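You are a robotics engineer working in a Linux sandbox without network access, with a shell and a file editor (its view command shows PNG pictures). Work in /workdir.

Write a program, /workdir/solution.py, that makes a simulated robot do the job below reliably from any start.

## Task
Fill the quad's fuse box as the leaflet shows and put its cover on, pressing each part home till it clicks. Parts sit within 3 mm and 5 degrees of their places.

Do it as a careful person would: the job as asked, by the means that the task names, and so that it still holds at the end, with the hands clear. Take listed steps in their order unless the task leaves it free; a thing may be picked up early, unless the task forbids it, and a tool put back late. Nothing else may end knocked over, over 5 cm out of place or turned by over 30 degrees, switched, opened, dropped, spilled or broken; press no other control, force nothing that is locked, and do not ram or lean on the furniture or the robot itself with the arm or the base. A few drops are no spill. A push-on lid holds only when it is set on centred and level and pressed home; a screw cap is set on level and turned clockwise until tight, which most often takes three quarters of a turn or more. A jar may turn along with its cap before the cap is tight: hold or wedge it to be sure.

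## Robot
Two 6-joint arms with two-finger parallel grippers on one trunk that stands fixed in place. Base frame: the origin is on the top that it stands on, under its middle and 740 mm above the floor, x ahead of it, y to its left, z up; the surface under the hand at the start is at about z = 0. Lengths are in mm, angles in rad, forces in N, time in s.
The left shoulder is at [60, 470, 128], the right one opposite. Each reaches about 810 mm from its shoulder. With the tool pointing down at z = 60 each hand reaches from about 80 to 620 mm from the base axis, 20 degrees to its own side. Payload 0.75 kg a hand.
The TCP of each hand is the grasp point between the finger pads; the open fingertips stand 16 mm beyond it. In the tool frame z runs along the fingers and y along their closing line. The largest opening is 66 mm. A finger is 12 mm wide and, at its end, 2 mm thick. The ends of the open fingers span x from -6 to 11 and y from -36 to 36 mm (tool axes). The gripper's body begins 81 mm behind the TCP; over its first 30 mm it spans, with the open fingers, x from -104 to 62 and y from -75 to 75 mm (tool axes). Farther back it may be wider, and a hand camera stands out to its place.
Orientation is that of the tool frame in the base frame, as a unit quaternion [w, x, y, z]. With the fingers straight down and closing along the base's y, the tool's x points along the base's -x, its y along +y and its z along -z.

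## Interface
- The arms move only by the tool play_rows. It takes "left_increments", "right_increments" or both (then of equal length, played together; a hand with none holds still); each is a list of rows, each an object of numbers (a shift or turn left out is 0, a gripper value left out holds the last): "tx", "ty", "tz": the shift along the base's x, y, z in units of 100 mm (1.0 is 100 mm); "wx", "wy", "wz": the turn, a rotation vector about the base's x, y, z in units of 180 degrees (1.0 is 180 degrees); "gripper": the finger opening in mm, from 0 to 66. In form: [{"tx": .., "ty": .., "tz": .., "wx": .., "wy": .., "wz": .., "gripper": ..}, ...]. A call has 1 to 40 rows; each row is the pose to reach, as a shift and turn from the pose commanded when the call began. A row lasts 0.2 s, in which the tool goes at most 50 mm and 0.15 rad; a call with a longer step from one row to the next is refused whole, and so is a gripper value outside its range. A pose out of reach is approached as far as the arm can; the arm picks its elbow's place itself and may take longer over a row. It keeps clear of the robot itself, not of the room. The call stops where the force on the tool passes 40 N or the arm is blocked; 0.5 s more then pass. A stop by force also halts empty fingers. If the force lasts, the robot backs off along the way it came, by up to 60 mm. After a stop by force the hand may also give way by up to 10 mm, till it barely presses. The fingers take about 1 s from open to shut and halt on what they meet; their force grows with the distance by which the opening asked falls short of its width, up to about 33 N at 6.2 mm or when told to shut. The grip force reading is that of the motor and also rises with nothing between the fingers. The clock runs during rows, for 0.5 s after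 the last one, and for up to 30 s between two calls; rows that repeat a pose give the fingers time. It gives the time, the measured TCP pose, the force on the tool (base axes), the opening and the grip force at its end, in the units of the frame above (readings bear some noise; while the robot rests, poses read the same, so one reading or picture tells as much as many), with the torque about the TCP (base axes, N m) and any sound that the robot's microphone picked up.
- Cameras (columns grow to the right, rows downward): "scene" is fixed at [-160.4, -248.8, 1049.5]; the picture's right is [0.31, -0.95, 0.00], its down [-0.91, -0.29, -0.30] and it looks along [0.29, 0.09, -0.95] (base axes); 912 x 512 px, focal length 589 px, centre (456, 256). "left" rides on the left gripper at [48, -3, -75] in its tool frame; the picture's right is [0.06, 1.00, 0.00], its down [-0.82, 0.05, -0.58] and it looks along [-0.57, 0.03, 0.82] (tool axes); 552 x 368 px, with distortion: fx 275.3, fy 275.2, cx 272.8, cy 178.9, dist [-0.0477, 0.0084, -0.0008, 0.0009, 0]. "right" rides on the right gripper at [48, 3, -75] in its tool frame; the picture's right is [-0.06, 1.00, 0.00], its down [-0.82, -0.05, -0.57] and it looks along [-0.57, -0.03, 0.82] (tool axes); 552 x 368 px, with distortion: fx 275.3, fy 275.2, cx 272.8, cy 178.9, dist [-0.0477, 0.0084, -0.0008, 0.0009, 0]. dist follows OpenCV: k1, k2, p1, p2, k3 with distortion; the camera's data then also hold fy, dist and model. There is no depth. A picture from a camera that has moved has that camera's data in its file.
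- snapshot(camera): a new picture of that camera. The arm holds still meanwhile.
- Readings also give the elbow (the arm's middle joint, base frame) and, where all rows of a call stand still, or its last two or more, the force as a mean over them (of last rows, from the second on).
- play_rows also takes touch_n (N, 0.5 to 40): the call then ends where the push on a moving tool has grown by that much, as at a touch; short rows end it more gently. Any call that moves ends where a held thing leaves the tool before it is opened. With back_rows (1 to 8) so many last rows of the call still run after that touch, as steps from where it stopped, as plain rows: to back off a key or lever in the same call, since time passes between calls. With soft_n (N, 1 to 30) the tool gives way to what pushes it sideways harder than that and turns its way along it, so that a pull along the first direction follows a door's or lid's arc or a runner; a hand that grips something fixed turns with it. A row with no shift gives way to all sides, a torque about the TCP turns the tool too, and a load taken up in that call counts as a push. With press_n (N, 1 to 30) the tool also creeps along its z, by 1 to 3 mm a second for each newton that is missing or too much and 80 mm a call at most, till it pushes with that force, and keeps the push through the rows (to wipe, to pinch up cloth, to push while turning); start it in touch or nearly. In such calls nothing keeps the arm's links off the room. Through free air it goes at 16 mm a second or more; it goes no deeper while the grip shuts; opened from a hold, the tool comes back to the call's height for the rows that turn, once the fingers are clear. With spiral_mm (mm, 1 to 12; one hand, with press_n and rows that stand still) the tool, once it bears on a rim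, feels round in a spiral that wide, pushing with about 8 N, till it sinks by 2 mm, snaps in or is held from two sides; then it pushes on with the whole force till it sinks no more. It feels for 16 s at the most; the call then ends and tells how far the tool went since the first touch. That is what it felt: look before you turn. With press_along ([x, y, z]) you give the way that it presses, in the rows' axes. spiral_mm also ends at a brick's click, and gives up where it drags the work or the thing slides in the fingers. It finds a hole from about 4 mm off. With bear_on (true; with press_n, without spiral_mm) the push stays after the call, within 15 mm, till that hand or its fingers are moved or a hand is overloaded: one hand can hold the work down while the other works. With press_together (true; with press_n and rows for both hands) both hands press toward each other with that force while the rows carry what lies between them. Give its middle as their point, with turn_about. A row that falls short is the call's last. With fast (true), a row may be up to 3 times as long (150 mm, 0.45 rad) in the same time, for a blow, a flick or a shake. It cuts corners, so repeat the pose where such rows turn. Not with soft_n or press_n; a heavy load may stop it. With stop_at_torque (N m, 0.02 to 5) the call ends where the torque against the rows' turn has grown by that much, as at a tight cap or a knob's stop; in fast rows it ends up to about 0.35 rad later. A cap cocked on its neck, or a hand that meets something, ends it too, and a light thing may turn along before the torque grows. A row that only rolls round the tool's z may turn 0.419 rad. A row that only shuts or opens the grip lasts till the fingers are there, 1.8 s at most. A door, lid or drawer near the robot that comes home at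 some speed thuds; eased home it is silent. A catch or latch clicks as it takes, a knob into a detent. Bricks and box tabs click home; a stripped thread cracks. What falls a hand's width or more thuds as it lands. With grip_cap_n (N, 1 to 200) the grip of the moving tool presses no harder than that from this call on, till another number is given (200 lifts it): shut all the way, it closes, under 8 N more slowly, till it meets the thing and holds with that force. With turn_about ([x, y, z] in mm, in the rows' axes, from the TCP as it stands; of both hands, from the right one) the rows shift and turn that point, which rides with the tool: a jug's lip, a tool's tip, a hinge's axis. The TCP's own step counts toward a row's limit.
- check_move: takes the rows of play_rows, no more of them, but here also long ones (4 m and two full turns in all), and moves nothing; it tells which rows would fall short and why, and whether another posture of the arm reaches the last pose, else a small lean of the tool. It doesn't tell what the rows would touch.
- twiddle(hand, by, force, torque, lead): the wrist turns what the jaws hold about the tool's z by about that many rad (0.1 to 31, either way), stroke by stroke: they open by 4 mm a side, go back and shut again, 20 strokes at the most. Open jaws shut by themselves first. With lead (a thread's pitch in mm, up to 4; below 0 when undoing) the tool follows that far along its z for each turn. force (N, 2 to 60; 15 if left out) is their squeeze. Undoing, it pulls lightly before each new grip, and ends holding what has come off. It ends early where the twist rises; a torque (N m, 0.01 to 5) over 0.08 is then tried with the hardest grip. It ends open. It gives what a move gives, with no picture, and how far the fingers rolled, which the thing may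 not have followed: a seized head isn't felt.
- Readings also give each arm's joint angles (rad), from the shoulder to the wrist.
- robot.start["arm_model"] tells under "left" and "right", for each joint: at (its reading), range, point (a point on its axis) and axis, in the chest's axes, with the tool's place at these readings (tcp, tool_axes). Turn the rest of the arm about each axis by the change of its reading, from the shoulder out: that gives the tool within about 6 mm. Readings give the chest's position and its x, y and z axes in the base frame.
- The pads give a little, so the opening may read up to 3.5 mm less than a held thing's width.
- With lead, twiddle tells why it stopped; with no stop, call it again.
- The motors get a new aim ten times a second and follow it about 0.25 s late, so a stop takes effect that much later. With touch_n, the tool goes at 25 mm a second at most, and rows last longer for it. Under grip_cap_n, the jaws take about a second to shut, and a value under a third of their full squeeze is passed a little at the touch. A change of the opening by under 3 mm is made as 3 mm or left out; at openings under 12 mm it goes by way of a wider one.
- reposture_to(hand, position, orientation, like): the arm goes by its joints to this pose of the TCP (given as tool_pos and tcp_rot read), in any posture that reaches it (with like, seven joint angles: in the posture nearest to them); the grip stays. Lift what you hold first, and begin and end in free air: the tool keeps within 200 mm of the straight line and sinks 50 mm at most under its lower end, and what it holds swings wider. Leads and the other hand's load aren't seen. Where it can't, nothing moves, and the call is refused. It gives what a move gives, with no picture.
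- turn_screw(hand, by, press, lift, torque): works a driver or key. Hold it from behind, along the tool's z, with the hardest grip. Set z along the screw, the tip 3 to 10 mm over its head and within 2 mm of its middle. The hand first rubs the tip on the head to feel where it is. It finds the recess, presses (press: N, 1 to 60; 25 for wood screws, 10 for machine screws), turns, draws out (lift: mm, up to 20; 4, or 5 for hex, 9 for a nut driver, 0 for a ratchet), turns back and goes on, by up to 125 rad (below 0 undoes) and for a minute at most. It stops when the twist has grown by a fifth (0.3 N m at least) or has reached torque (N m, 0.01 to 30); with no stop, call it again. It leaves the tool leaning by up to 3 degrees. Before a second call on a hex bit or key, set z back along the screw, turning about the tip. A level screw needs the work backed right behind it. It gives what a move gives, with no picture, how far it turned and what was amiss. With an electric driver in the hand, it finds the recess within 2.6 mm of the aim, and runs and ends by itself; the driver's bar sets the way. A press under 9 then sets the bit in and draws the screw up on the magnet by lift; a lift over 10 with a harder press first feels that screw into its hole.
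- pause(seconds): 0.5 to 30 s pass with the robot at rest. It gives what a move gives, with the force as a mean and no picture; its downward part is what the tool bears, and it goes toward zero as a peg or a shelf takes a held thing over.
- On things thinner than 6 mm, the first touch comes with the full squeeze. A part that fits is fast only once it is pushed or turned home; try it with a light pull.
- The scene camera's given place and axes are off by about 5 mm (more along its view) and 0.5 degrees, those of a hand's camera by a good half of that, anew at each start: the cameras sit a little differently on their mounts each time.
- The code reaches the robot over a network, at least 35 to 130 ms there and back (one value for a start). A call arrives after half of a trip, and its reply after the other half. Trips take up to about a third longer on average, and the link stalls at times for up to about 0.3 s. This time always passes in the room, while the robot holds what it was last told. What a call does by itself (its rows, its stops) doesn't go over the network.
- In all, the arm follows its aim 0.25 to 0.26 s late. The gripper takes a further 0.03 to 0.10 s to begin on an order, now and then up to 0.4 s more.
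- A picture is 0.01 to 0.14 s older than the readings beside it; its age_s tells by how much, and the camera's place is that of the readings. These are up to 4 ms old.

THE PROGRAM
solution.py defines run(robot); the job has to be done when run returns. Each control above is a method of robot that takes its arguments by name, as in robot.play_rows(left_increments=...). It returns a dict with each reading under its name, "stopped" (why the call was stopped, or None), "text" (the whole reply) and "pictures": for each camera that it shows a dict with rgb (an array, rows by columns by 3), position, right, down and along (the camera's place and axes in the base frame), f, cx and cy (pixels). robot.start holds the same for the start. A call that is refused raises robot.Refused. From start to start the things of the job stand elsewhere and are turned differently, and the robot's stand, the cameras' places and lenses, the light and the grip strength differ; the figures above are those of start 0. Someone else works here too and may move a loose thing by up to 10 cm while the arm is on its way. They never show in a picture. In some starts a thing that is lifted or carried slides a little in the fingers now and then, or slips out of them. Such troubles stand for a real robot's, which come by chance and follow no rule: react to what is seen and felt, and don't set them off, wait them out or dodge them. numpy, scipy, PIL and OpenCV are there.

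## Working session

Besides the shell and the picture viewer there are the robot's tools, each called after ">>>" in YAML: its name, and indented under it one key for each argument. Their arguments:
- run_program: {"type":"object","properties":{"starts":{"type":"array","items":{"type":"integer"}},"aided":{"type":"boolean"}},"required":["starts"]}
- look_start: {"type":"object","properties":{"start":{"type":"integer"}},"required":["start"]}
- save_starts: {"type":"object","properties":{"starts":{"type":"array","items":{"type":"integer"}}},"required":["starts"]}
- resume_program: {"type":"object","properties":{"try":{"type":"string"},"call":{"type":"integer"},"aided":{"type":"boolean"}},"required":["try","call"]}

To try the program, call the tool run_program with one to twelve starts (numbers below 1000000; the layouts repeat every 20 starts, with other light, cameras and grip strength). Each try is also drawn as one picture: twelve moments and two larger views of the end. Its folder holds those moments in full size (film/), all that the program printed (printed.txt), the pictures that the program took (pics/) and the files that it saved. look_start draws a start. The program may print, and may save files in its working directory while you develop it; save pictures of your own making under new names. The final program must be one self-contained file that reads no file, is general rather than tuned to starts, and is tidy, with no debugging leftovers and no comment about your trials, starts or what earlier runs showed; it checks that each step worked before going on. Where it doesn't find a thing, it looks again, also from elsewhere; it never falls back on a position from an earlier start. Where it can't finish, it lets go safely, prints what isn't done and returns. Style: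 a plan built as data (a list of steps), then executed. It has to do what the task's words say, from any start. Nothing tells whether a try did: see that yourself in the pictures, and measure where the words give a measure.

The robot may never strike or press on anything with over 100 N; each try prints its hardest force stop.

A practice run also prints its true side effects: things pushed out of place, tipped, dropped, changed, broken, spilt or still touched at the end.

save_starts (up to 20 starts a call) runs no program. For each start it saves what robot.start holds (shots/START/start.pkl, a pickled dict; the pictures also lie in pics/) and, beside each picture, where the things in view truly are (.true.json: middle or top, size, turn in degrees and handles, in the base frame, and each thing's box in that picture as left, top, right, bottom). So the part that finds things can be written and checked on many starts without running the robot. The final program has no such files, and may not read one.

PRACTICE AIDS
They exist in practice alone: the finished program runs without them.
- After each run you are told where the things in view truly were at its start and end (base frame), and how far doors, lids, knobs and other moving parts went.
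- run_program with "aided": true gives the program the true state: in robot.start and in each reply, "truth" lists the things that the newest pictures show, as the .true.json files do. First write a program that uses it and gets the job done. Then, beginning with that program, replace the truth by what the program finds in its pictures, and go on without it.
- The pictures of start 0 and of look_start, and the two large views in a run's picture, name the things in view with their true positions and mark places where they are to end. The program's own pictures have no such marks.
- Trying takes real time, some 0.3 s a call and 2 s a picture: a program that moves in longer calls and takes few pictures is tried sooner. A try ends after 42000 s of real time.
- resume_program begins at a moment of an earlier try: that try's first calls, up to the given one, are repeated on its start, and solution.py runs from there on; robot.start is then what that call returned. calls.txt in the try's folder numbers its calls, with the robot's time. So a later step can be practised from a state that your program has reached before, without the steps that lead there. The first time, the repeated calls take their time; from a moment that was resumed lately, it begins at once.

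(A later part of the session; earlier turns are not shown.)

```bash
cd /workdir && ls && wc -l src/*.py final_037.py solution.py && cat build.sh && cat t_res3.py
```

```text
__pycache__
armfit.py
armfit2.py
ba0.py
ba1.py
ba2.py
ba3.py
base.py
build.sh
calls.py
col.py
data.py
dbg.py
dev.py
e_work_old.py
ed.py
fc1.py
fc2.py
fc3.py
fc4.py
fc5.py
fc6.py
fin.py
final_037.py
geo.py
kin.py
lint.py
mont.py
moves.py
ns.py
p1.py
p10.py
p2.py
p3.py
p4.py
p5.py
p6.py
p7.py
p8.py
p9.py
pics
replay.py
runs
s1.py
s10.py
s11.py
s12.py
s13.py
s14.py
s15.py
s16.py
s17.py
s18.py
s19.py
s2.py
s20.py
s21.py
s22.py
s3.py
s4.py
s5.py
s6.py
s7.py
s8.py
s9.py
shots
slides.py
solution.py
src
src_bak015
src_bak017
src_bak021
src_bak027
src_bak029
src_bak032
src_bak033
src_bak034
src_bak036
src_bak037
start0
t1.py
t10.py
t11.py
t12.py
t13.py
t2.py
t3.py
t4.py
t5.py
t6.py
t7.py
t8.py
t9.py
t_box.py
t_box2.py
t_box3.py
t_chk.py
t_cov.py
t_drop.py
t_drop2.py
t_feel.py
t_feel2.py
t_feel3.py
t_feel4.py
t_grip.py
t_near.py
t_put.py
t_reach.py
t_redo.py
t_res.py
t_res2.py
t_res3.py
tl.py
v
   185 src/a_core.py
   322 src/b_edges.py
   362 src/c_shapes.py
   199 src/d_arm.py
   205 src/e_things.py
   741 src/f_job.py
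  1833 final_037.py
  2138 solution.py
  5985 total
cd /workdir; if [ "$1" = final ]; then cat src/[a-z]_*.py | grep -v 'self\.note(' > solution.py; else cat src/[a-z]_*.py dbg.py dev.py $1 > solution.py; fi; python -m py_compile solution.py

import json
def _cover(r): return [(t['centre'],t['tilt'],t['yaw']) for t in r.get('truth',[]) or [] if 'cover' in t['name']]
def _dropc(job, part, k):
    job.take(part); hand=job.hand
    goal=shift(z=15)@job.over_seat(part,part.kind.prongs+52)
    start,way=hand.pose,between(hand.pose,goal)
    n=12; parts=np.arange(1,n+1)/n
    rows=[row_of(between(hand.command,advanced(advanced(start,way*p**2*(3-2*p)),hand.lag))) for p in parts]
    rows[k]['gripper']=58.
    rows=rows[:k+4]
    hand.take(job.robot.play_rows(**{hand.side+'_increments':rows})); hand.command=hand.pose; hand.slack=np.zeros(6); hand.least_opening=0
    job.held=None
    job.withdraw()
    job.clear(); r=job.robot.snapshot(camera='scene')
    print('drop',k,'call',len(job.robot.log),_cover(r))
    return _cover(r)
def _job(robot):
    global LOG
    LOG=open('notes.txt','w'); now=robot.start; robot=Rec(robot)
    n=os.getcwd().split('start')[-1].split('_')[0]
    robot.start=pickle.load(open(f'/workdir/shots/{n}/start.pkl','rb'))
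    job=Job(robot)
    for h in job.hands: h.take(now); h.command=h.pose
    o={5:(100,0),11:(150,-50),12:(150,-50),14:(150,-50),16:(150,-50)}.get(int(n)%20,(0,0))
    job.box.guess=shift(131+o[0],-97+o[1],33)
    job.sources['relays'].guess=shift(106+o[0],-306+o[1],19); job.sources['relays'].parts={}
    f=job.sources['fuses']; f.guess=shift(131+o[0],163+o[1],19); f.parts={20:fuse(COLOURS['white'])}; f.colours={20:'white'}
    steps=plan()
    for s in steps[3:10]: job.box.parts[s[2].seat[1,3]]=seated(s[2].body)
    return job,robot,steps
def run(robot):
    job,robot,steps=_job(robot)
    n=os.getcwd().split('start')[-1].split('_')[0]
    t=json.load(open(f'/workdir/shots/{n}/pics/000_scene.true.json')); t=t if isinstance(t,list) else t['things']
    c=[x for x in t if 'cover' in x['name']][0]
    src=job.sources['cover']; src.guess=shift(c['centre'][0]+3,c['centre'][1]+3,0)@turn('z',c['yaw']+90); src.parts={}
    try:
        job.hand=job.hands[1]
        print('RESULT',job.attempt(*steps[-2][1:]))
        job.withdraw(); job.clear(); r=robot.snapshot(camera='scene'); print(_cover(r), len(robot.log), 'cpu',round(os.times()[0]))
    finally: robot.save()
```

```bash
cd /workdir && cat src/f_job.py
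```

```text
# ---------------------------------------------------------------- the work

# Lookouts over the bench for either hand: how far ahead, how far to its own side, and the lean.
LOOKOUTS = ((220, 250, 15), (220, 50, 0), (300, 450, 15), (380, 250, 15), (380, 50, 0))
# Where to feel for the slots when a part lands beside them, in mm from the first aim.
PROBES = ((0, 0), (0, 1), (0, -1), (1.3, -0.5), (1.3, 0.6), (-1.3, 0.6), (-1.3, -0.5), (0, -1.9), (0, 1.9))
LEANS = (0, 5, 10, 15, 20, 25, 30, 35)
# The leans at which a dropped relay is taken and set down, to roll it by a quarter turn.
ROLL = (-38, 52)
# To roll the cover by a quarter turn: how far it is tipped, and the loosened fingers' arc from there, along and up.
TOPPLE, SHOVE = 30, ((4, 2), (9, 5), (15, 8), (22, 10), (30, 11), (38, 11), (46, 11), (52, 20), (54, 40), (54, 65))
# Points in and round the gripper and the wrist, in the tool's frame.
HULL = grid_of((120, 30), (90, 30), (80, 40))
HULL = np.r_[HULL[np.abs(HULL[:, :2]).sum(1) < 160] + (-20, 0, -160), grid_of((40, 20), (60, 20), (0, 1))]
HULL = np.r_[HULL, HULL[::3] * (1.4, 1.4, 1)]
MAST = 70
# Points on the bench under and round the cover.
FOOTPRINT = grid_of((60, 15), (120, 15), (0, 1))


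class Job:
    def __init__(self, robot):
        self.robot, self.troubles = robot, (Stuck, robot.Refused, ValueError, LookupError, cv2.error)
        self.hands = [Hand(robot, "left"), Hand(robot, "right")]
        self.box = Box("fuse box", BOX, BOX_HEIGHT)
        self.sources = {
            "fuses": FuseRack("fuse rack", FUSE_RACK, RACK_HEIGHT, {y: fuse(None) for y in FUSE_PLACES}),
            "relays": RelayRack("relay rack", RELAY_RACK, RACK_HEIGHT, {y: RELAY for y in RELAY_PLACES}),
            "cover": Cover("cover", COVER + bench(40, 102, 0), 0, {0: []})}
        self.views, self.overview, self.leans, self.misses, self.redone = {}, [], [], [], set()
        self.hand = self.grasp = self.held = self.back = self.dropped = None
        self.nudge, self.faults, self.dice = np.zeros(2), 0, np.random.default_rng(0)

    # ------------------------------------------------------------ getting about

    @staticmethod
    def lookout(hand, ahead, aside, lean):
        return (shift(ahead, aside * hand.outward, 330) @ turn("x", lean * hand.outward)
                @ turn("z", -90 * hand.outward) @ DOWN)

    def clear(self, but=None):
        """Takes the hands up and out to their own sides."""
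        for hand in self.hands:
            rest = self.lookout(hand, 250, 400, 0)
            if hand is not but and np.linalg.norm((hand.pose - rest)[:3, 3]) > 40:
                hand.move(rest)

    def travel(self, goal, grip=None):
        self.clear(self.hand)
        self.hand.move(shift(z=15) @ goal, grip)
        self.hand.move(goal)

    def withdraw(self):
        """Takes the working hand straight up out of whatever it is at."""
        hand = self.hand
        if hand is not None and hand.pose[2, 3] < 200:
            hand.touching = True
            hand.move(shift(z=12) @ hand.pose, pace=8)
            hand.touching = False
            hand.move(shift(z=45) @ hand.pose, pace=15)

    # ------------------------------------------------------------ finding things

    def located(self):
        return [thing for thing in (self.box, *self.sources.values()) if thing.guess is not None]

    def nearest_hand(self, thing):
        return min(self.hands, key=lambda hand: np.linalg.norm(hand.shoulder - thing.guess[:3, 3]))

    def view_from(self, hand, lookout):
        if (hand, lookout) not in self.views:
            self.clear(hand)
            if hand is None:
                view = View(self.robot.snapshot(camera="scene")["pictures"]["scene"])
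            else:
                hand.move(self.lookout(hand, *lookout), 66)
                view = hand.look()
                view = view.without(hand.fingers(view))
            self.views[hand, lookout] = view
        return self.views[hand, lookout]

    def survey(self, thing):
        """Looks from one place after another till the pictures agree on where the thing stands."""
        others = [other for other in self.located() if other is not thing]
        stations = [(hand, lookout) for lookout in LOOKOUTS for hand in self.hands]
        if thing.guess is not None:
            self.views.clear()
            stations.sort(key=lambda one: np.linalg.norm(
                place(self.lookout(one[0], *one[1]), (-100, 0, 330)) - thing.guess[:3, 3]))
        hits = []
        for number, station in enumerate([(None, None)] + stations):
            view = self.view_from(*station)
            for other in others:
                pose, score = match(view, inv(view.pose) @ other.guess, other.shape(), LOOSE, (8, 4))
                if score > 0.55:
                    view = view.without(shade(view, pose, solid(other.shape()), 1))
            for pose in sweep(view, thing.shape(), thing.height, thing.turns):
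                pose, score = thing.appraise(view, pose)
                pose = upright(view.pose @ pose, thing.height)
                if score > 0.55 and all(apart(pose, other.guess) > 40 for other in others):
                    hits.append((score - 0.55, number, pose))
            self.note("survey", thing, station, hits, number)
            thing.guess, thing.poses = self.agreed(hits, thing.guess), {}
            if any(thing.guess is hit[2] for hit in hits):
                return
        raise Stuck(f"the {thing.name} is nowhere to be seen")

    @staticmethod
    def agreed(hits, otherwise):
        """The sighting that the pictures bear out well, and clearly better than any other."""
        def near(one, other):
            return apart(one[2], other[2]) < 50

        def evidence(hit, among):
            return sum({one[1]: one[0] for one in sorted(among, key=lambda one: one[0]) if near(hit, one)}.values())

        if not hits:
            return otherwise
        best = max(hits, key=lambda hit: evidence(hit, hits) + hit[0] / 10)
        rest = [hit for hit in hits if not near(hit, best)]
        rival = max((evidence(hit, rest) for hit in rest), default=0)
        return best[2] if evidence(best, hits) > max(0.24, rival + 0.12) else otherwise

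    def see(self, thing, spread, view=None):
        """Updates the thing's pose from a picture of the working hand's camera."""
        hand = self.hand
        view = view or hand.look()
        view = view.without(hand.fingers(view))
        prior = inv(view.pose) @ thing.pose(hand)
        for wide in ([spread, LOOSE] if hand.side in thing.poses else [LOOSE]):
            starts = [prior] + thing.search(view, prior, wide if wide is LOOSE else NEAR)
            fits = [thing.fit(view, start, prior, wide) for start in starts]
            strains = [min(0.25, 0.01 * np.sum((untwist(inv(prior) @ pose) / wide) ** 2)) for pose, _ in fits]
            pose, merit = fits[np.argmax([merit - strain for (_, merit), strain in zip(fits, strains)])]
            self.note("see", thing, view, pose, merit, wide, prior)
            if merit > 0 and tilt(view.pose @ pose) < thing.steepest:
                thing.poses[hand.side] = view.pose @ pose
                return view
        raise Lost(thing)

    def read_rack(self):
        """Looks along the fuse rack from its end to tell the fuses by their colours."""
        rack = self.sources["fuses"]
        self.hand = self.nearest_hand(rack)
        facing = np.sign(place(inv(rack.guess), self.hand.shoulder)[1])
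        for back in (130, 185, 75):
            over = rack.guess @ shift(y=back * facing, z=160)
            poses = (over @ self.tool_over(facing, lean) for lean in (-15, 0, 15, 30))
            self.travel(next(filter(self.hand.reaches, poses), self.hand.pose), 66)
            view = self.hand.look()
            view = view.without(self.hand.fingers(view))
            priors = [inv(view.pose) @ rack.guess @ shift(y=y) for y in range(-90, 91, 20)]
            roughs = sorted((match(view, prior, rack.shape(), LOOSE) for prior in priors), key=lambda one: -one[1])
            reads = [rack.read(view, rough) for rough, _ in roughs]
            merit, pose, colours = max(reads, key=lambda one: one[0])
            self.note("colours", colours, round(merit, 2), untwist(inv(rack.guess) @ view.pose @ pose)[:3].round(), np.round([r[0] for r in reads], 2))
            if merit > 2.2:
                rack.colours, rack.parts, rack.poses[self.hand.side] = colours, rack.fuses(colours), view.pose @ pose
                rack.guess = upright(view.pose @ pose, rack.height)
                return
            if roughs[0][1] > 0.55:
                rack.guess = rack.guess @ shift(x=(inv(rack.guess) @ view.pose @ roughs[0][0])[0, 3])
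        raise Lost(rack)

    # ------------------------------------------------------------ picking a part up

    def tool_over(self, facing, lean):
        """The tool's pose with the pads on a frame's origin, closing along its x, looking against facing."""
        return turn("x", -lean * facing) @ turn("z", -90 * facing) @ DOWN @ shift(z=7) @ inv(self.hand.tips)

    @staticmethod
    def backed(distance):
        """The tool's step back from a thing that keeps the thing in the camera's view."""
        return shift(x=0.2 * distance, z=-distance)

    def choose_grasp(self, part, source, y):
        """Picks the hand, and its pose in the part's frame, with the best lean that leaves some reach to spare.

        Leans that have just failed come last. Returns how far from its middle the part has to be
        held, which only the cover allows.
        """
        home = self.sources[part.kind.source].guess
        hands = sorted(self.hands, key=lambda hand: np.linalg.norm(hand.shoulder - place(home, (0, y, 0))))
        leans = sorted(LEANS, key=lambda lean: abs(lean - part.kind.lean))
        choices = [(spare, lean, 0) for spare in (22, 8) for lean in leans] + [(8, -5, 0), (8, -10, 0)]
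        if part.kind is COVER_KIND:
            choices += [(14, -10, 30), (14, -10, 45), (8, -10, 60), (4, -20, 65)]
        else:
            choices += [(8, -15, 0), (6, -20, 0), (2, -25, 0)]
        choices.sort(key=lambda choice: choice[1] in self.leans[-2:] or choice[2] > 0)
        for hand, (spare, lean, along) in itertools.product(hands, choices):
            self.clear(hand)
            origin, seat = source.pose(hand) @ shift(y=y), self.box.pose(hand) @ part.seat
            facing = np.sign(place(inv(seat), hand.shoulder)[1])
            self.hand = hand
            self.grasp = shift(y=-facing * along, z=part.kind.pad) @ self.tool_over(facing, lean)
            if hand.reaches(origin @ self.grasp @ self.backed(part.kind.hover), origin @ self.grasp,
                            seat @ shift(z=40) @ self.grasp, seat @ self.grasp @ self.backed(75), spare=spare):
                self.leans += [lean] * (not along)
                return -facing * along
        raise Stuck("it is out of reach")

    def pick(self, source, grasp, kind):
        """Comes down over a thing, looking again and again, and shuts the fingers on it."""
        hand = self.hand

        def over(height):
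            return source.pose(hand) @ grasp @ self.backed(height)

        def look_down(height, leeway):
            view = self.see(source, NEAR)
            if apart(over(height), hand.pose) > leeway:
                source.guess = upright(source.pose(hand), source.height)
                raise Stuck(f"the {source.name} has been moved")
            source.confirm(view, inv(view.pose) @ source.pose(hand))

        self.travel(over(kind.hover), kind.opening)
        look_down(kind.hover, 50)
        hand.settle(over(kind.hover), 5, 3)
        for height, leeway in ((35, 15), (12, 8)):
            hand.settle(over(height), 1 + height / 20, 3, pace=source.approach)
            look_down(height, leeway)
        hand.settle(over(0), 0.8, pace=source.approach)
        hand.grip(0)
        if not -4.5 < hand.opening - kind.width < kind.leeway:
            hand.grip(kind.opening)
            raise Stuck("the fingers didn't close on it")
        hand.least_opening = kind.width - 6

    def take(self, part):
        kind, source = part.kind, self.sources[part.kind.source]
        if kind is FUSE_KIND and not source.colours:
            self.read_rack()
        y = home = source.place_of(part)
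        if not source.parts:
            source, y = self.right_cover() if kind is COVER_KIND else self.stand_up(), 0
        along = self.choose_grasp(part, source, y)
        hand, self.views = self.hand, {}
        if not along and not isinstance(source, FallenCover):
            self.travel(self.box.pose(hand) @ part.seat @ self.grasp @ self.backed(75), 66)
            self.see(self.box, NEAR)
        self.pick(source, shift(y=y) @ self.grasp, kind)
        self.held, self.nudge = inv(self.grasp), np.zeros(2)
        self.back = part._replace(seat=shift(y=home + 1.2 * along))
        source.parts.pop(y, None)
        start, up = hand.pose, source.pose(hand)[:3, 2]
        for height in (8, 18, 62):
            hand.move(shift(*(height * up)) @ start, pace=15)
        self.feel(part, hand.look())
        self.note("lifted", hand, part)

    def feel(self, part, view, low=False):
        """Updates where the part sits in the hand. Low in its seat little of it shows, so it counts for less."""
        hand, prior = self.hand, self.hand.mount @ self.held
        if part.kind is COVER_KIND:
            pose, merit = find_held_cover(view, prior)
        else:
            if hand.side in self.box.poses:
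                nearer = {y: body for y, body in self.box.parts.items() if (y - part.seat[1, 3]) * self.grasp[1, 0] > 0}
                blocks = [b for y, body in nearer.items() for b in moved(body, y=y)]
                view = view.without(shade(view, inv(view.pose) @ self.box.pose(hand), blocks, 3))
            extras = [] if low else part.kind.extras
            pose, merit = find_held(view, prior, hand.seen_tips, part.body, extras)
            if merit < 0.5:
                pose, merit = find_held(view, pose, hand.seen_tips, part.body, extras)
        corners = grid_of((14, 14), (4, 4), (12, 12)) + (0, 0, 12)
        still = np.abs(view.project(pose, corners) - view.project(prior, corners)).max() < 1
        self.note("feel", part, view, pose, merit, hand, still)
        if merit < (0.7 if part.kind is COVER_KIND else 0.5):
            raise Stuck("it doesn't show clearly in the fingers")
        share = 0.35 if still else 1
        if low:
            share = min(share, np.radians(4) / (abs(untwist(inv(prior) @ pose)[3]) + 1e-6))
        self.held = inv(hand.mount) @ blend(prior, pose, share)
        _, along, above = (inv(self.held) @ hand.tips)[:3, 3]
        if above < 1.5 or abs(along) > 15 or hand.stretched(self.over_seat(part, part.kind.prongs + 14)):
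            raise Awkward("it isn't held as it has to be")

    # ------------------------------------------------------------ putting a part in

    def seat(self, part):
< truncated lines 284-471 >
...for point in BENCH[::7] for degrees in (-25, 0, 25)
                 if 230 < np.linalg.norm((point - self.hand.shoulder)[:2]) < 560]
        spots = [spot for spot in spots if 200 < np.linalg.norm(place(spot, wrist) - self.hand.shoulder) < 565]
        turned = [turn("z", degrees) @ tools[1] for degrees in (-90, 90)]
        crowds = sum(weight * self.crowding([spot @ tool for spot in spots])
                     for weight, tool in zip((1, 1, 0.4, 0.4), tools[:2] + turned))
        return self.roomiest(spots, crowds, tools)

    def glance(self, over, leans=(0, -15, 15, -30)):
        """A picture from over a frame, at the first of these leans that the hand reaches, if it reaches any."""
        hand = self.hand
        goal = next(filter(hand.reaches, (over @ self.tool_over(1, lean) for lean in leans)), None)
        if goal is None:
            return None
        self.travel(goal, 66)
        view = hand.look()
        return view.without(hand.fingers(view))

    def strays_in(self, view):
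        """What may be dropped relays in a picture; the ones in the box don't count."""
        if view is None:
            return []
        strays = [Stray(self.hand, view, rest, pose) for _, rest, pose in find_strays(view)]
        seats = place(self.box.pose(self.hand), [(0, y, 0) for y in self.box.parts])
        self.note("strays", view, strays)
        return [stray for stray in strays if np.linalg.norm((seats - stray.guess[:3, 3])[:, :2], axis=1).min() > 26]

    def hunt(self):
        """Looks for the dropped relay from high up, and at each likely thing again from near by.

        What the fingers have failed to get twice may be something else, and is passed over.
        """
        rack, box = self.sources["relays"].guess[:3, 3], place(self.box.guess, (0, RELAY_WAYS[1], 0))
        middle = (rack + box) / 2
        stations = ((rack, 0, 0), (box, 0, 0), (middle, 0, 0), (middle, 0, 95),
                    (rack, 0, 95), (rack, 70, 0), (rack, -70, 0))
        aside = shift(*self.dice.uniform(-40, 40, 2) * (self.faults > 1))
        overs = (aside @ self.squared(point, degrees) @ shift(y=back, z=200) for point, degrees, back in stations)
        afar = (stray.guess for over in overs for stray in self.strays_in(self.glance(over, (-15, 0, -25)))[:3])
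        for guess in itertools.chain([] if self.dropped is None else [self.dropped], afar):
            for stray in self.strays_in(self.glance(self.squared(guess[:3, 3]) @ shift(y=20, z=110))):
                misses = sum(apart(stray.guess, miss) < 20 for miss in self.misses)
                if apart(stray.guess, guess) < 120 and misses < 2:
                    self.dropped, self.misses = stray.guess, self.misses + [stray.guess]
                    return stray
        self.misses = []
        raise Stuck("a relay was dropped and is nowhere to be seen")

    def set_down(self, goal, shove=()):
        """Carries what is held to this pose of the tool, and lets it go once it bears on something.

        With a shove, the fingers only loosen and leave by these shifts.
        """
        hand, stalled = self.hand, False
        halfway = np.maximum((hand.pose + goal)[:3, 3] / 2, (150, -np.inf, 0))
        hand.move(shift(z=110 - hand.pose[2, 3]) @ hand.pose, pace=15)
        hand.move(self.squared(halfway) @ shift(z=130) @ self.tool_over(1, 0))
        hand.move(shift(z=80) @ goal)
        hand.settle(shift(z=22) @ goal, 3, 3)
        firm = hand.opening - 0.6  # What is held by an edge turns in the fingers before it pushes back.
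        with self.in_touch():
            while not (stalled and hand.force[2] > TOUCH or hand.opening < firm) and hand.pose[2, 3] > goal[2, 3] - 25:
                height = hand.pose[2, 3]
                hand.follow([shift(z=height - 2 - goal[2, 3]) @ goal] * 3, push=(0, 0, -2.5 * stalled))
                stalled = height - hand.pose[2, 3] < 0.5
                self.note("colours", "down", (hand.pose - goal)[:3, 3].round(1), hand.force.round())
        if shove:
            hand.grip(hand.opening + 9)
            hand.follow([shift(*way) @ hand.pose for way in shove])
        else:
            hand.grip(min(hand.opening + 29, 66))
            hand.move(hand.pose @ self.backed(70), pace=15)

    def carry(self, stray, grasp, kind, goal, shove=()):
        self.pick(stray, grasp, kind)
        start, self.dropped, self.misses = self.hand.pose, goal, []
        try:
            self.set_down(goal, shove)
        finally:
            if self.hand.least_opening:
                self.set_down(start)

    def neighbours(self, stray):
        """The things near a dropped relay: each one's pose, if possible from the same picture, and tall blocks."""
        for known in self.located():
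            if apart(known.guess, stray.guess) < 160:
                thing = copy.copy(known)
                thing.poses = {self.hand.side: known.pose(self.hand)}
                with contextlib.suppress(Lost):
                    self.see(thing, NEAR, stray.view)
                yield thing.pose(self.hand), [b for b in thing.shape() if b.colour and b.high[2] - b.low[2] > 5]

    def transfer(self, stray, wanted):
        """Takes the dropped relay from above to the wanted pose, or as near to its heading as the wrist turns.

        A grip across the pins, the wider way, comes late because they catch in the pad.
        """
        hand, options, neighbours = self.hand, [], list(self.neighbours(stray))
        for (hold, width, skew), lean in itertools.product(stray.holds(), (0, -15, 15, -28)):
            kind = RELAY_KIND._replace(width=width, leeway=1.5 + skew / 3, opening=width + 14 + skew / 5)
            grasp, needed = hold @ self.tool_over(1, lean), self.wrist_turn(wanted @ hold)
            short = np.clip(needed, -100, 100) - needed
            poses = [stray.guess @ grasp, wanted @ turn("z", short) @ grasp]
            room = min([5] + [clearance(poses[0] @ hand.tips, kind.opening, *neighbour) for neighbour in neighbours])
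            cost = (8 * self.crowding(poses).sum() - room / 2 + abs(short) / 90 + abs(lean) / 50
                    + width / 4 + skew / 25 + (self.wrist_turn(stray.guess @ hold) / 125) ** 6)
            options.append((cost + self.dice.exponential(0.15) * self.faults, grasp, kind, poses))
            self.note("colours", "option", round(heading(hold)), lean, "room", round(room), "crowd", self.crowding(poses).round(2), "short", round(short), "wrist", round(self.wrist_turn(stray.guess @ hold)), "cost", round(options[-1][0], 1))
        self.note("neighbours", stray, neighbours)
        for _, grasp, kind, poses in sorted(options, key=lambda option: option[0]):
            if all(hand.reaches(pose @ self.backed(60), pose, spare=6) for pose in poses):
                self.note("colours", "chosen", round(_, 1))
                return self.carry(stray, grasp, kind, poses[1])
        raise Stuck("the dropped relay is out of reach")

    def stand_up(self):
        """Moves the dropped relay about and rolls it over till it stands on its pins, turned like the box."""
        self.hand = self.nearest_hand(self.sources["relays"])
        if not self.overview:
            self.look_round()
            with contextlib.suppress(Stuck):  # The cover only matters here if it is in the fingers' way.
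                self.survey(self.sources["cover"])
        pick_spot, put_spot = (self.find_spot(lean) for lean in ROLL)
        for _ in range(7):
            stray = self.hunt()
            if stray.rest.standing:
                if abs(heading(inv(self.box.guess) @ stray.guess)) < 50:
                    return stray
                self.transfer(stray, shift(*put_spot[:2, 3], 11) @ turn("z", heading(self.box.guess)))
                continue
            turns = QUARTERS if stray.rest is ON_HEAD else (0,)
            degrees = min(turns, key=lambda at: abs(heading(inv(pick_spot) @ stray.guess @ turn("z", at))))
            off = inv(pick_spot) @ stray.guess @ turn("z", degrees)
            if np.linalg.norm(off[:2, 3]) > 25 or abs(heading(off)) > 20:
                self.transfer(stray, pick_spot)
            else:
                height = 14 if stray.rest is ON_HEAD else 23.5
                self.carry(stray, shift(z=14) @ turn("z", degrees) @ self.tool_over(1, ROLL[0]), RELAY_KIND,
                           put_spot @ shift(z=height) @ self.tool_over(1, ROLL[1]))
        raise Stuck("the dropped relay doesn't stay on its pins")

    # ------------------------------------------------------------ righting a fallen cover

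    def fallen_in(self, view):
        """The fallen cover, if the picture shows it, in a list with the fit's merit."""
        if view is None:
            return []
        merit, lie, pose = find_fallen(view, inv(view.pose) @ self.box.pose(self.hand))
        self.note("fallen", view, merit, lie, pose)
        return [(merit, FallenCover(self.hand, lie, view.pose @ pose))] if merit > 0.5 else []

    def hunt_cover(self, guesses):
        """Looks for the fallen cover from over each of these poses in turn."""
        for guess in guesses:
            aside = shift(*self.dice.uniform(-30, 30, 2) * (self.faults > 1))
            for merit, cover in self.fallen_in(self.glance(aside @ self.squared(guess[:3, 3]) @ shift(y=100, z=170))):
                if merit > 0.68:
                    return cover
        raise Stuck("the cover was dropped and is nowhere to be seen")

    def topple(self, cover, facing):
        """Sets the cover on a long edge beside the box and shoves it over toward it; tells where it lands.

        That way the hand leans over the box, where it is known to have room.
        """
        hand, grasp = self.hand, self.tool_over(facing, 0)
        tipped, landing = shift(z=44) @ turn("y", TOPPLE) @ grasp, shift(x=28)
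        spots = [upright(self.box.guess, 0) @ turn("z", degrees) @ shift(-aside, along)
                 for degrees in (0, 180) for aside in (115, 130, 145) for along in range(-150, 151, 15)]
        spots = [spot for spot in spots if 230 < np.linalg.norm(spot[:2, 3] - hand.shoulder[:2]) < 510
                 and abs(self.wrist_turn(spot @ turn("z", 90 - 90 * facing))) < 165]
        crowds = self.crowding([spot @ tipped for spot in spots]) + 4 * self.crowding(spots, FOOTPRINT)
        spot = self.roomiest(spots, crowds, [tipped, landing @ shift(z=44) @ self.tool_over(facing, 0)])
        self.carry(cover, shift(z=cover.lie.height - 12) @ grasp, COVER_KIND._replace(width=cover.lie.gripped),
                   spot @ tipped, [spot[:3, :3] @ (x, 0, z) for x, z in SHOVE])
        return spot @ landing

    def right_cover(self):
        """Tips the fallen cover over, a quarter turn at a time, till it rests on its rim."""
        self.hand = hand = self.nearest_hand(self.sources["cover"])
        self.look_round()
        sightings = sorted((one for view in self.overview[1:] for one in self.fallen_in(view)), key=lambda one: -one[0])
        guesses = [cover.guess for _, cover in sightings[:3]] + [self.box.guess, self.sources["cover"].guess]
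        for _ in range(5):
            cover = self.hunt_cover(guesses)
            facing, needed = (np.sign(place(inv(thing.guess), hand.shoulder)[1]) for thing in (cover, self.box))
            if cover.lie is ON_RIM:
                return FallenCover(hand, ON_RIM, cover.guess @ turn("z", 0 if facing == needed else 180))
            guesses = [self.topple(cover, facing)]
        raise Stuck("the fallen cover doesn't stay on its rim")

    # ------------------------------------------------------------ trying again

    def put_back(self):
        """Returns the held part to where it came from."""
        part, source = self.back, self.sources[self.back.kind.source]
        self.withdraw()
        self.travel(self.over_seat(part, part.kind.prongs + 45))
        self.hand.settle(self.over_seat(part, part.kind.prongs + 5), 0.8)
        self.nudge = np.zeros(2)
        with self.in_touch():
            self.push_home(part, self.enter(part), BUMP)
        self.release(part)
        if part.kind is COVER_KIND:
            source.guess, source.poses = upright(self.seat(part), 0), {self.hand.side: self.seat(part)}
            source.parts[0] = []
        else:
            source.parts[part.seat[1, 3]] = part.body

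    def attempt(self, action, *arguments):
        """Does a step, starting it over after a fault; tells what is wrong if it can't be done."""
        trouble, self.leans = None, []
        for self.faults in range(9):
            try:
                if trouble:
                    self.recover(trouble, afresh=self.faults % 3 == 0)
                action(self, *arguments)
                return None
            except self.troubles as fault:
                trouble = fault
                self.note("fault", fault)
        return trouble

    def recover(self, trouble, afresh):
        if isinstance(trouble, Slipped):
            self.held = None
        self.withdraw()
        if self.held is not None and (afresh or isinstance(trouble, Awkward)):
            self.put_back()
        if isinstance(trouble, Lost) and self.held is None and trouble.thing in self.located():
            trouble.thing.doubt()
            self.survey(trouble.thing)

    def give_up(self):
        """Puts back what is held, or else sets it down where it came from, and takes the hands clear."""
        with contextlib.suppress(*self.troubles):
            self.withdraw()
            if self.held is not None:
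                self.put_back()
        with contextlib.suppress(*self.troubles):
            if self.held is not None and self.hand.least_opening:
                self.set_down(self.over_seat(self.back, self.back.kind.prongs))
        with contextlib.suppress(*self.troubles):
            self.clear()

    def find(self, name):
        self.survey(self.sources.get(name, self.box))


def plan():
    """The leaflet's steps, in its order."""
    fuses = [Part(name + " fuse", FUSE_KIND, name, fuse(COLOURS[name]), shift(y=FUSE_WAYS[name]))
             for name in ("yellow", "red", "green", "orange", "blue")]
    relays = [Part(name + " relay", RELAY_KIND, None, RELAY, shift(y=y))
              for name, y in zip(("winch", "lamps"), RELAY_WAYS)]
    cover = Part("cover", COVER_KIND, None, COVER, shift(z=-LEDGE))
    return ([("find the " + name, Job.find, name) for name in ("box", "fuses", "relays")]
            + [("fit the " + part.name, Job.fit, part) for part in fuses + relays]
            + [("find the cover", Job.find, "cover"), ("fit the cover", Job.fit, cover),
               ("take the hands clear", Job.clear)])


def run(robot):
    job, steps = Job(robot), plan()
    for number, (_, *step) in enumerate(steps):
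        trouble = job.attempt(*step)
        if trouble:
            job.give_up()
            print(f"Stopped: {trouble}. Not done:", ", ".join(left[0] for left in steps[number:-1] or steps[-1:]))
            return
    print("The fuse box is filled and covered.")
```

```bash
cd /workdir && sed -n 282,475p src/f_job.py
```

```text
    def seat(self, part):
        return (self.sources[part.kind.source] if part is self.back else self.box).pose(self.hand) @ part.seat

    def offset(self, part):
        """Where the held part's lowest point is from its seat: across, along and above."""
        pose = inv(self.seat(part)) @ self.hand.pose @ self.held
        tip = place(pose, (0, 0, 0 if part.kind is COVER_KIND else -part.kind.prongs))
        return tip[:2], pose[2, 3]

    def over_seat(self, part, height, aim=(0, 0)):
        return self.seat(part) @ shift(*aim, height) @ inv(self.held)

    def aim(self, part):
        """Brings the part down to just over its seat, looking at both on the way."""
        hand, kind = self.hand, part.kind
        slant = (inv(self.held)[1, 2] - np.clip(inv(self.held)[1, 2], -0.17, 0.17)) * (kind is not COVER_KIND)
        for height, back, spread in ((52, 90, AGAIN), (33, 65, AGAIN), (14, 0, CLOSE), (5, 0, CLOSE)):
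            hover = self.over_seat(part, kind.prongs + height, self.nudge - (0, back * slant))
            if height > 40:
                self.travel(hover)
            hand.settle(hover, 0.5 + height / 12, 2.2 + height / 10, 4)
            view = hand.look()
            if kind is COVER_KIND:
                if height > 40:
                    self.feel(part, view)
                elif abs(self.tipped(view)) > 1.5:
                    raise Stuck("it moved in the fingers")
                self.see(self.box.veiled(), spread, through_cover(view, hand.mount @ self.held))
            else:
                self.feel(part, view)
                self.see(self.box, spread, view.without(shade(view, hand.mount @ self.held, part.body + kind.extras)))
            self.note("hover", hand, part)

    def tipped(self, view):
        """By how many degrees the cover has tipped in the fingers, going by its top's edges alone."""
        prior, pads = self.hand.mount @ self.held, shift(z=COVER_KIND.pad)
        starts = [prior @ pads @ turn("x", degrees) @ inv(pads) for degrees in (0, -3, 3)]
        fits = [track_cover(view, start, prior, (0.1, 0.3, 0.4, 0.05, 0.002, 0.002), False) for start in starts]
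        pose, share = max(fits, key=lambda fit: round(fit[1], 1))
        change = untwist(inv(prior) @ pose)
        self.note("shifted", view, pose, share, change)
        if share < 0.45 or abs(change[2]) > 1.5:
            raise Stuck("it moved in the fingers")
        return np.degrees(change[3])

    def sink(self, part, aim, step, stalled):
        """One step down toward the seat; tells whether the part followed."""
        height, down = self.offset(part)[1], -self.seat(part)[:3, 2]
        self.hand.follow([self.over_seat(part, height - step, aim)] * 3, push=down * 2.5 * stalled)
        self.note("sink", self.hand, part, aim)
        return height - self.offset(part)[1] > min(0.4, 0.5 * max(step, 0.4))

    def eased(self, part, aim):
        """Gives up an aim that the seat pushes back against."""
        force = (self.hand.force @ self.seat(part)[:3, :3])[:2]
        excess = force - np.clip(force, -TOUCH, TOUCH)
        return np.where(excess == 0, aim, self.offset(part)[0] + np.clip(0.1 * excess, -0.8, 0.8))

    def enter(self, part):
        """Lowers the part into the mouth of its seat, feeling about for it where it lands beside it."""
        hand, probes, aim, followed, patience = self.hand, iter(PROBES + self.nudge), self.nudge, True, 0
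        for _ in range(60):
            offset, height = self.offset(part)
            if height < part.kind.prongs - part.kind.entry:
                return (aim + offset) / 2
            aim = self.eased(part, aim)
            miss = np.linalg.norm((offset - aim) / (1.4, 1))
            if hand.force[2] > TOUCH and not followed:
                patience -= 1
                if patience < 0 or miss < 0.45:
                    aim, patience = np.array(next(probes, (np.nan, 0))), 2
                if np.isnan(aim[0]):
                    break
                followed = self.sink(part, aim, -0.3 * (hand.force[2] > TOUCH + 3), False)
            else:
                step = 1.5 if miss < 0.7 and hand.force[2] < TOUCH else 0.6
                followed = self.sink(part, aim, step, not followed and hand.force[2] < TOUCH)
        raise Stuck("it doesn't find its way in")

    def push_home(self, part, aim, hardest):
        """Pushes on till there is a click, yielding a little to the seat but not so far as to tip the part."""
        hand, followed = self.hand, True
        for _ in range(45):
            offset, height = self.offset(part)
            jammed = hand.force[2] > hardest or np.linalg.norm(hand.force[:2]) > SIDEWAYS or hand.reply["stopped"]
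            if hand.clicked or jammed or height < -4:
                break
            if height > part.kind.prongs - 2:
                raise Stuck("it came out of its seat again")
            aim = self.eased(part, aim)
            given = np.clip((offset - aim) / 2, (-1, -0.2), (1, 0.2))
            followed = self.sink(part, aim + given, 2 if followed and hand.force[2] < 5 else 1, not followed)

    def confirm_entry(self, part):
        """Looks whether the part went in itself, rather than giving way in the fingers."""
        view = self.hand.look()
        if part.kind is COVER_KIND:
            degrees = self.tipped(view)
            if self.offset(part)[1] + 87 * abs(np.radians(degrees)) > LEDGE - 2:
                self.nudge = np.clip(self.nudge + (0, 0.9 * np.sign(degrees)), -2, 2)
                raise Stuck("it caught on the box's edge")
        else:
            self.feel(part, view, low=True)
            if self.offset(part)[1] > part.kind.prongs - 2:
                raise Stuck("it caught beside its slots")

    @contextlib.contextmanager
    def in_touch(self):
        """Lets the hand bear on things, and takes its push off again afterwards."""
        hand = self.hand
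        lag, hand.clicked, hand.touching = hand.lag, False, True
        try:
            yield
        finally:
            hand.relax(lag)
            hand.touching = False

    def insert(self, part):
        with self.in_touch():
            slack = self.enter(part) - self.offset(part)[0]
            self.confirm_entry(part)
            self.push_home(part, self.offset(part)[0] + slack, HARDEST)
        self.note("relaxed", self.hand, part)
        if not self.hand.clicked:
            raise Stuck("it doesn't click")
        if part.kind is not COVER_KIND and part.name not in self.redone and self.crookedness(part) > 3.3:
            self.redone.add(part.name)
            with contextlib.suppress(Slipped):  # If the fingers slide off, it stays where it clicked.
                self.withdraw()
                raise Stuck("it sat crooked")

    def crookedness(self, part):
        """The clicked part's angle to its seat, in degrees."""
        with contextlib.suppress(Stuck):
            self.feel(part, self.hand.look(), low=True)
        self.note("clicked", self.hand, part)
        return tilt(inv(self.seat(part)) @ self.hand.pose @ self.held)

    def release(self, part):
        self.hand.grip(part.kind.opening)
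        self.held = None
        self.withdraw()

    def fit(self, part):
        if self.held is None:
            self.take(part)
        self.aim(part)
        self.insert(part)
        self.release(part)
        if not self.hand.clicked:
            raise Stuck("it came loose again")
        if part.kind is not COVER_KIND:
            self.box.parts[part.seat[1, 3]] = seated(part.body)

    # ------------------------------------------------------------ fetching a dropped part

    def squared(self, point, degrees=0):
        """A frame on the bench under the point, with its y toward the working hand's shoulder or turned from there."""
        x, y = self.hand.shoulder[:2] - point[:2]
        return shift(*point[:2]) @ turn("z", np.degrees(np.arctan2(-x, y)) + degrees)

    def wrist_turn(self, pose):
        return heading(inv(self.squared(pose[:3, 3])) @ pose)

    def crowding(self, poses, room=HULL):
        """For each pose, the share of the room (by default round the gripper) that no picture shows to be free."""
        poses = np.array(poses)
        points = room @ poses[:, :3, :3].transpose(0, 2, 1) + poses[:, None, :3, 3]
        free = np.any([free_in(view, points) for view in self.overview], 0)
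        return 1 - (free & (np.linalg.norm(points[..., :2], axis=-1) > MAST)).mean(1)

    def look_round(self):
        """Takes pictures of all the bench that the working hand reaches."""
        self.views.clear()
        self.overview = [self.view_from(None, None)] + [self.view_from(self.hand, lookout) for lookout in LOOKOUTS]

    def roomiest(self, spots, crowds, tools):
        """The least crowded of these frames in which the hand reaches these poses, and those over them."""
        for index in np.argsort(crowds)[:60]:
            if self.hand.reaches(*(shift(z=z) @ spots[index] @ tool for tool in tools for z in (0, 80)), spare=15):
                self.note("colours", "spot", spots[index][:2, 3].round(), round(self.wrist_turn(spots[index])), crowds[index].round(3), len(spots))
                return spots[index]
        raise Stuck("there is no room to turn the dropped part over")

    def find_spot(self, lean):
        """A frame on the bench over which the hand has room to stand upright and to lean that far."""
        tools = [shift(z=14) @ self.tool_over(1, degrees) for degrees in (lean, 0, lean - 6)]
        wrist = place(tools[0], (0, 0, -200))
        spots = [self.squared(point, degrees) for point in BENCH[::7] for degrees in (-25, 0, 25)
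                 if 230 < np.linalg.norm((point - self.hand.shoulder)[:2]) < 560]
        spots = [spot for spot in spots if 200 < np.linalg.norm(place(spot, wrist) - self.hand.shoulder) < 565]
        turned = [turn("z", degrees) @ tools[1] for degrees in (-90, 90)]
        crowds = sum(weight * self.crowding([spot @ tool for spot in spots])
```

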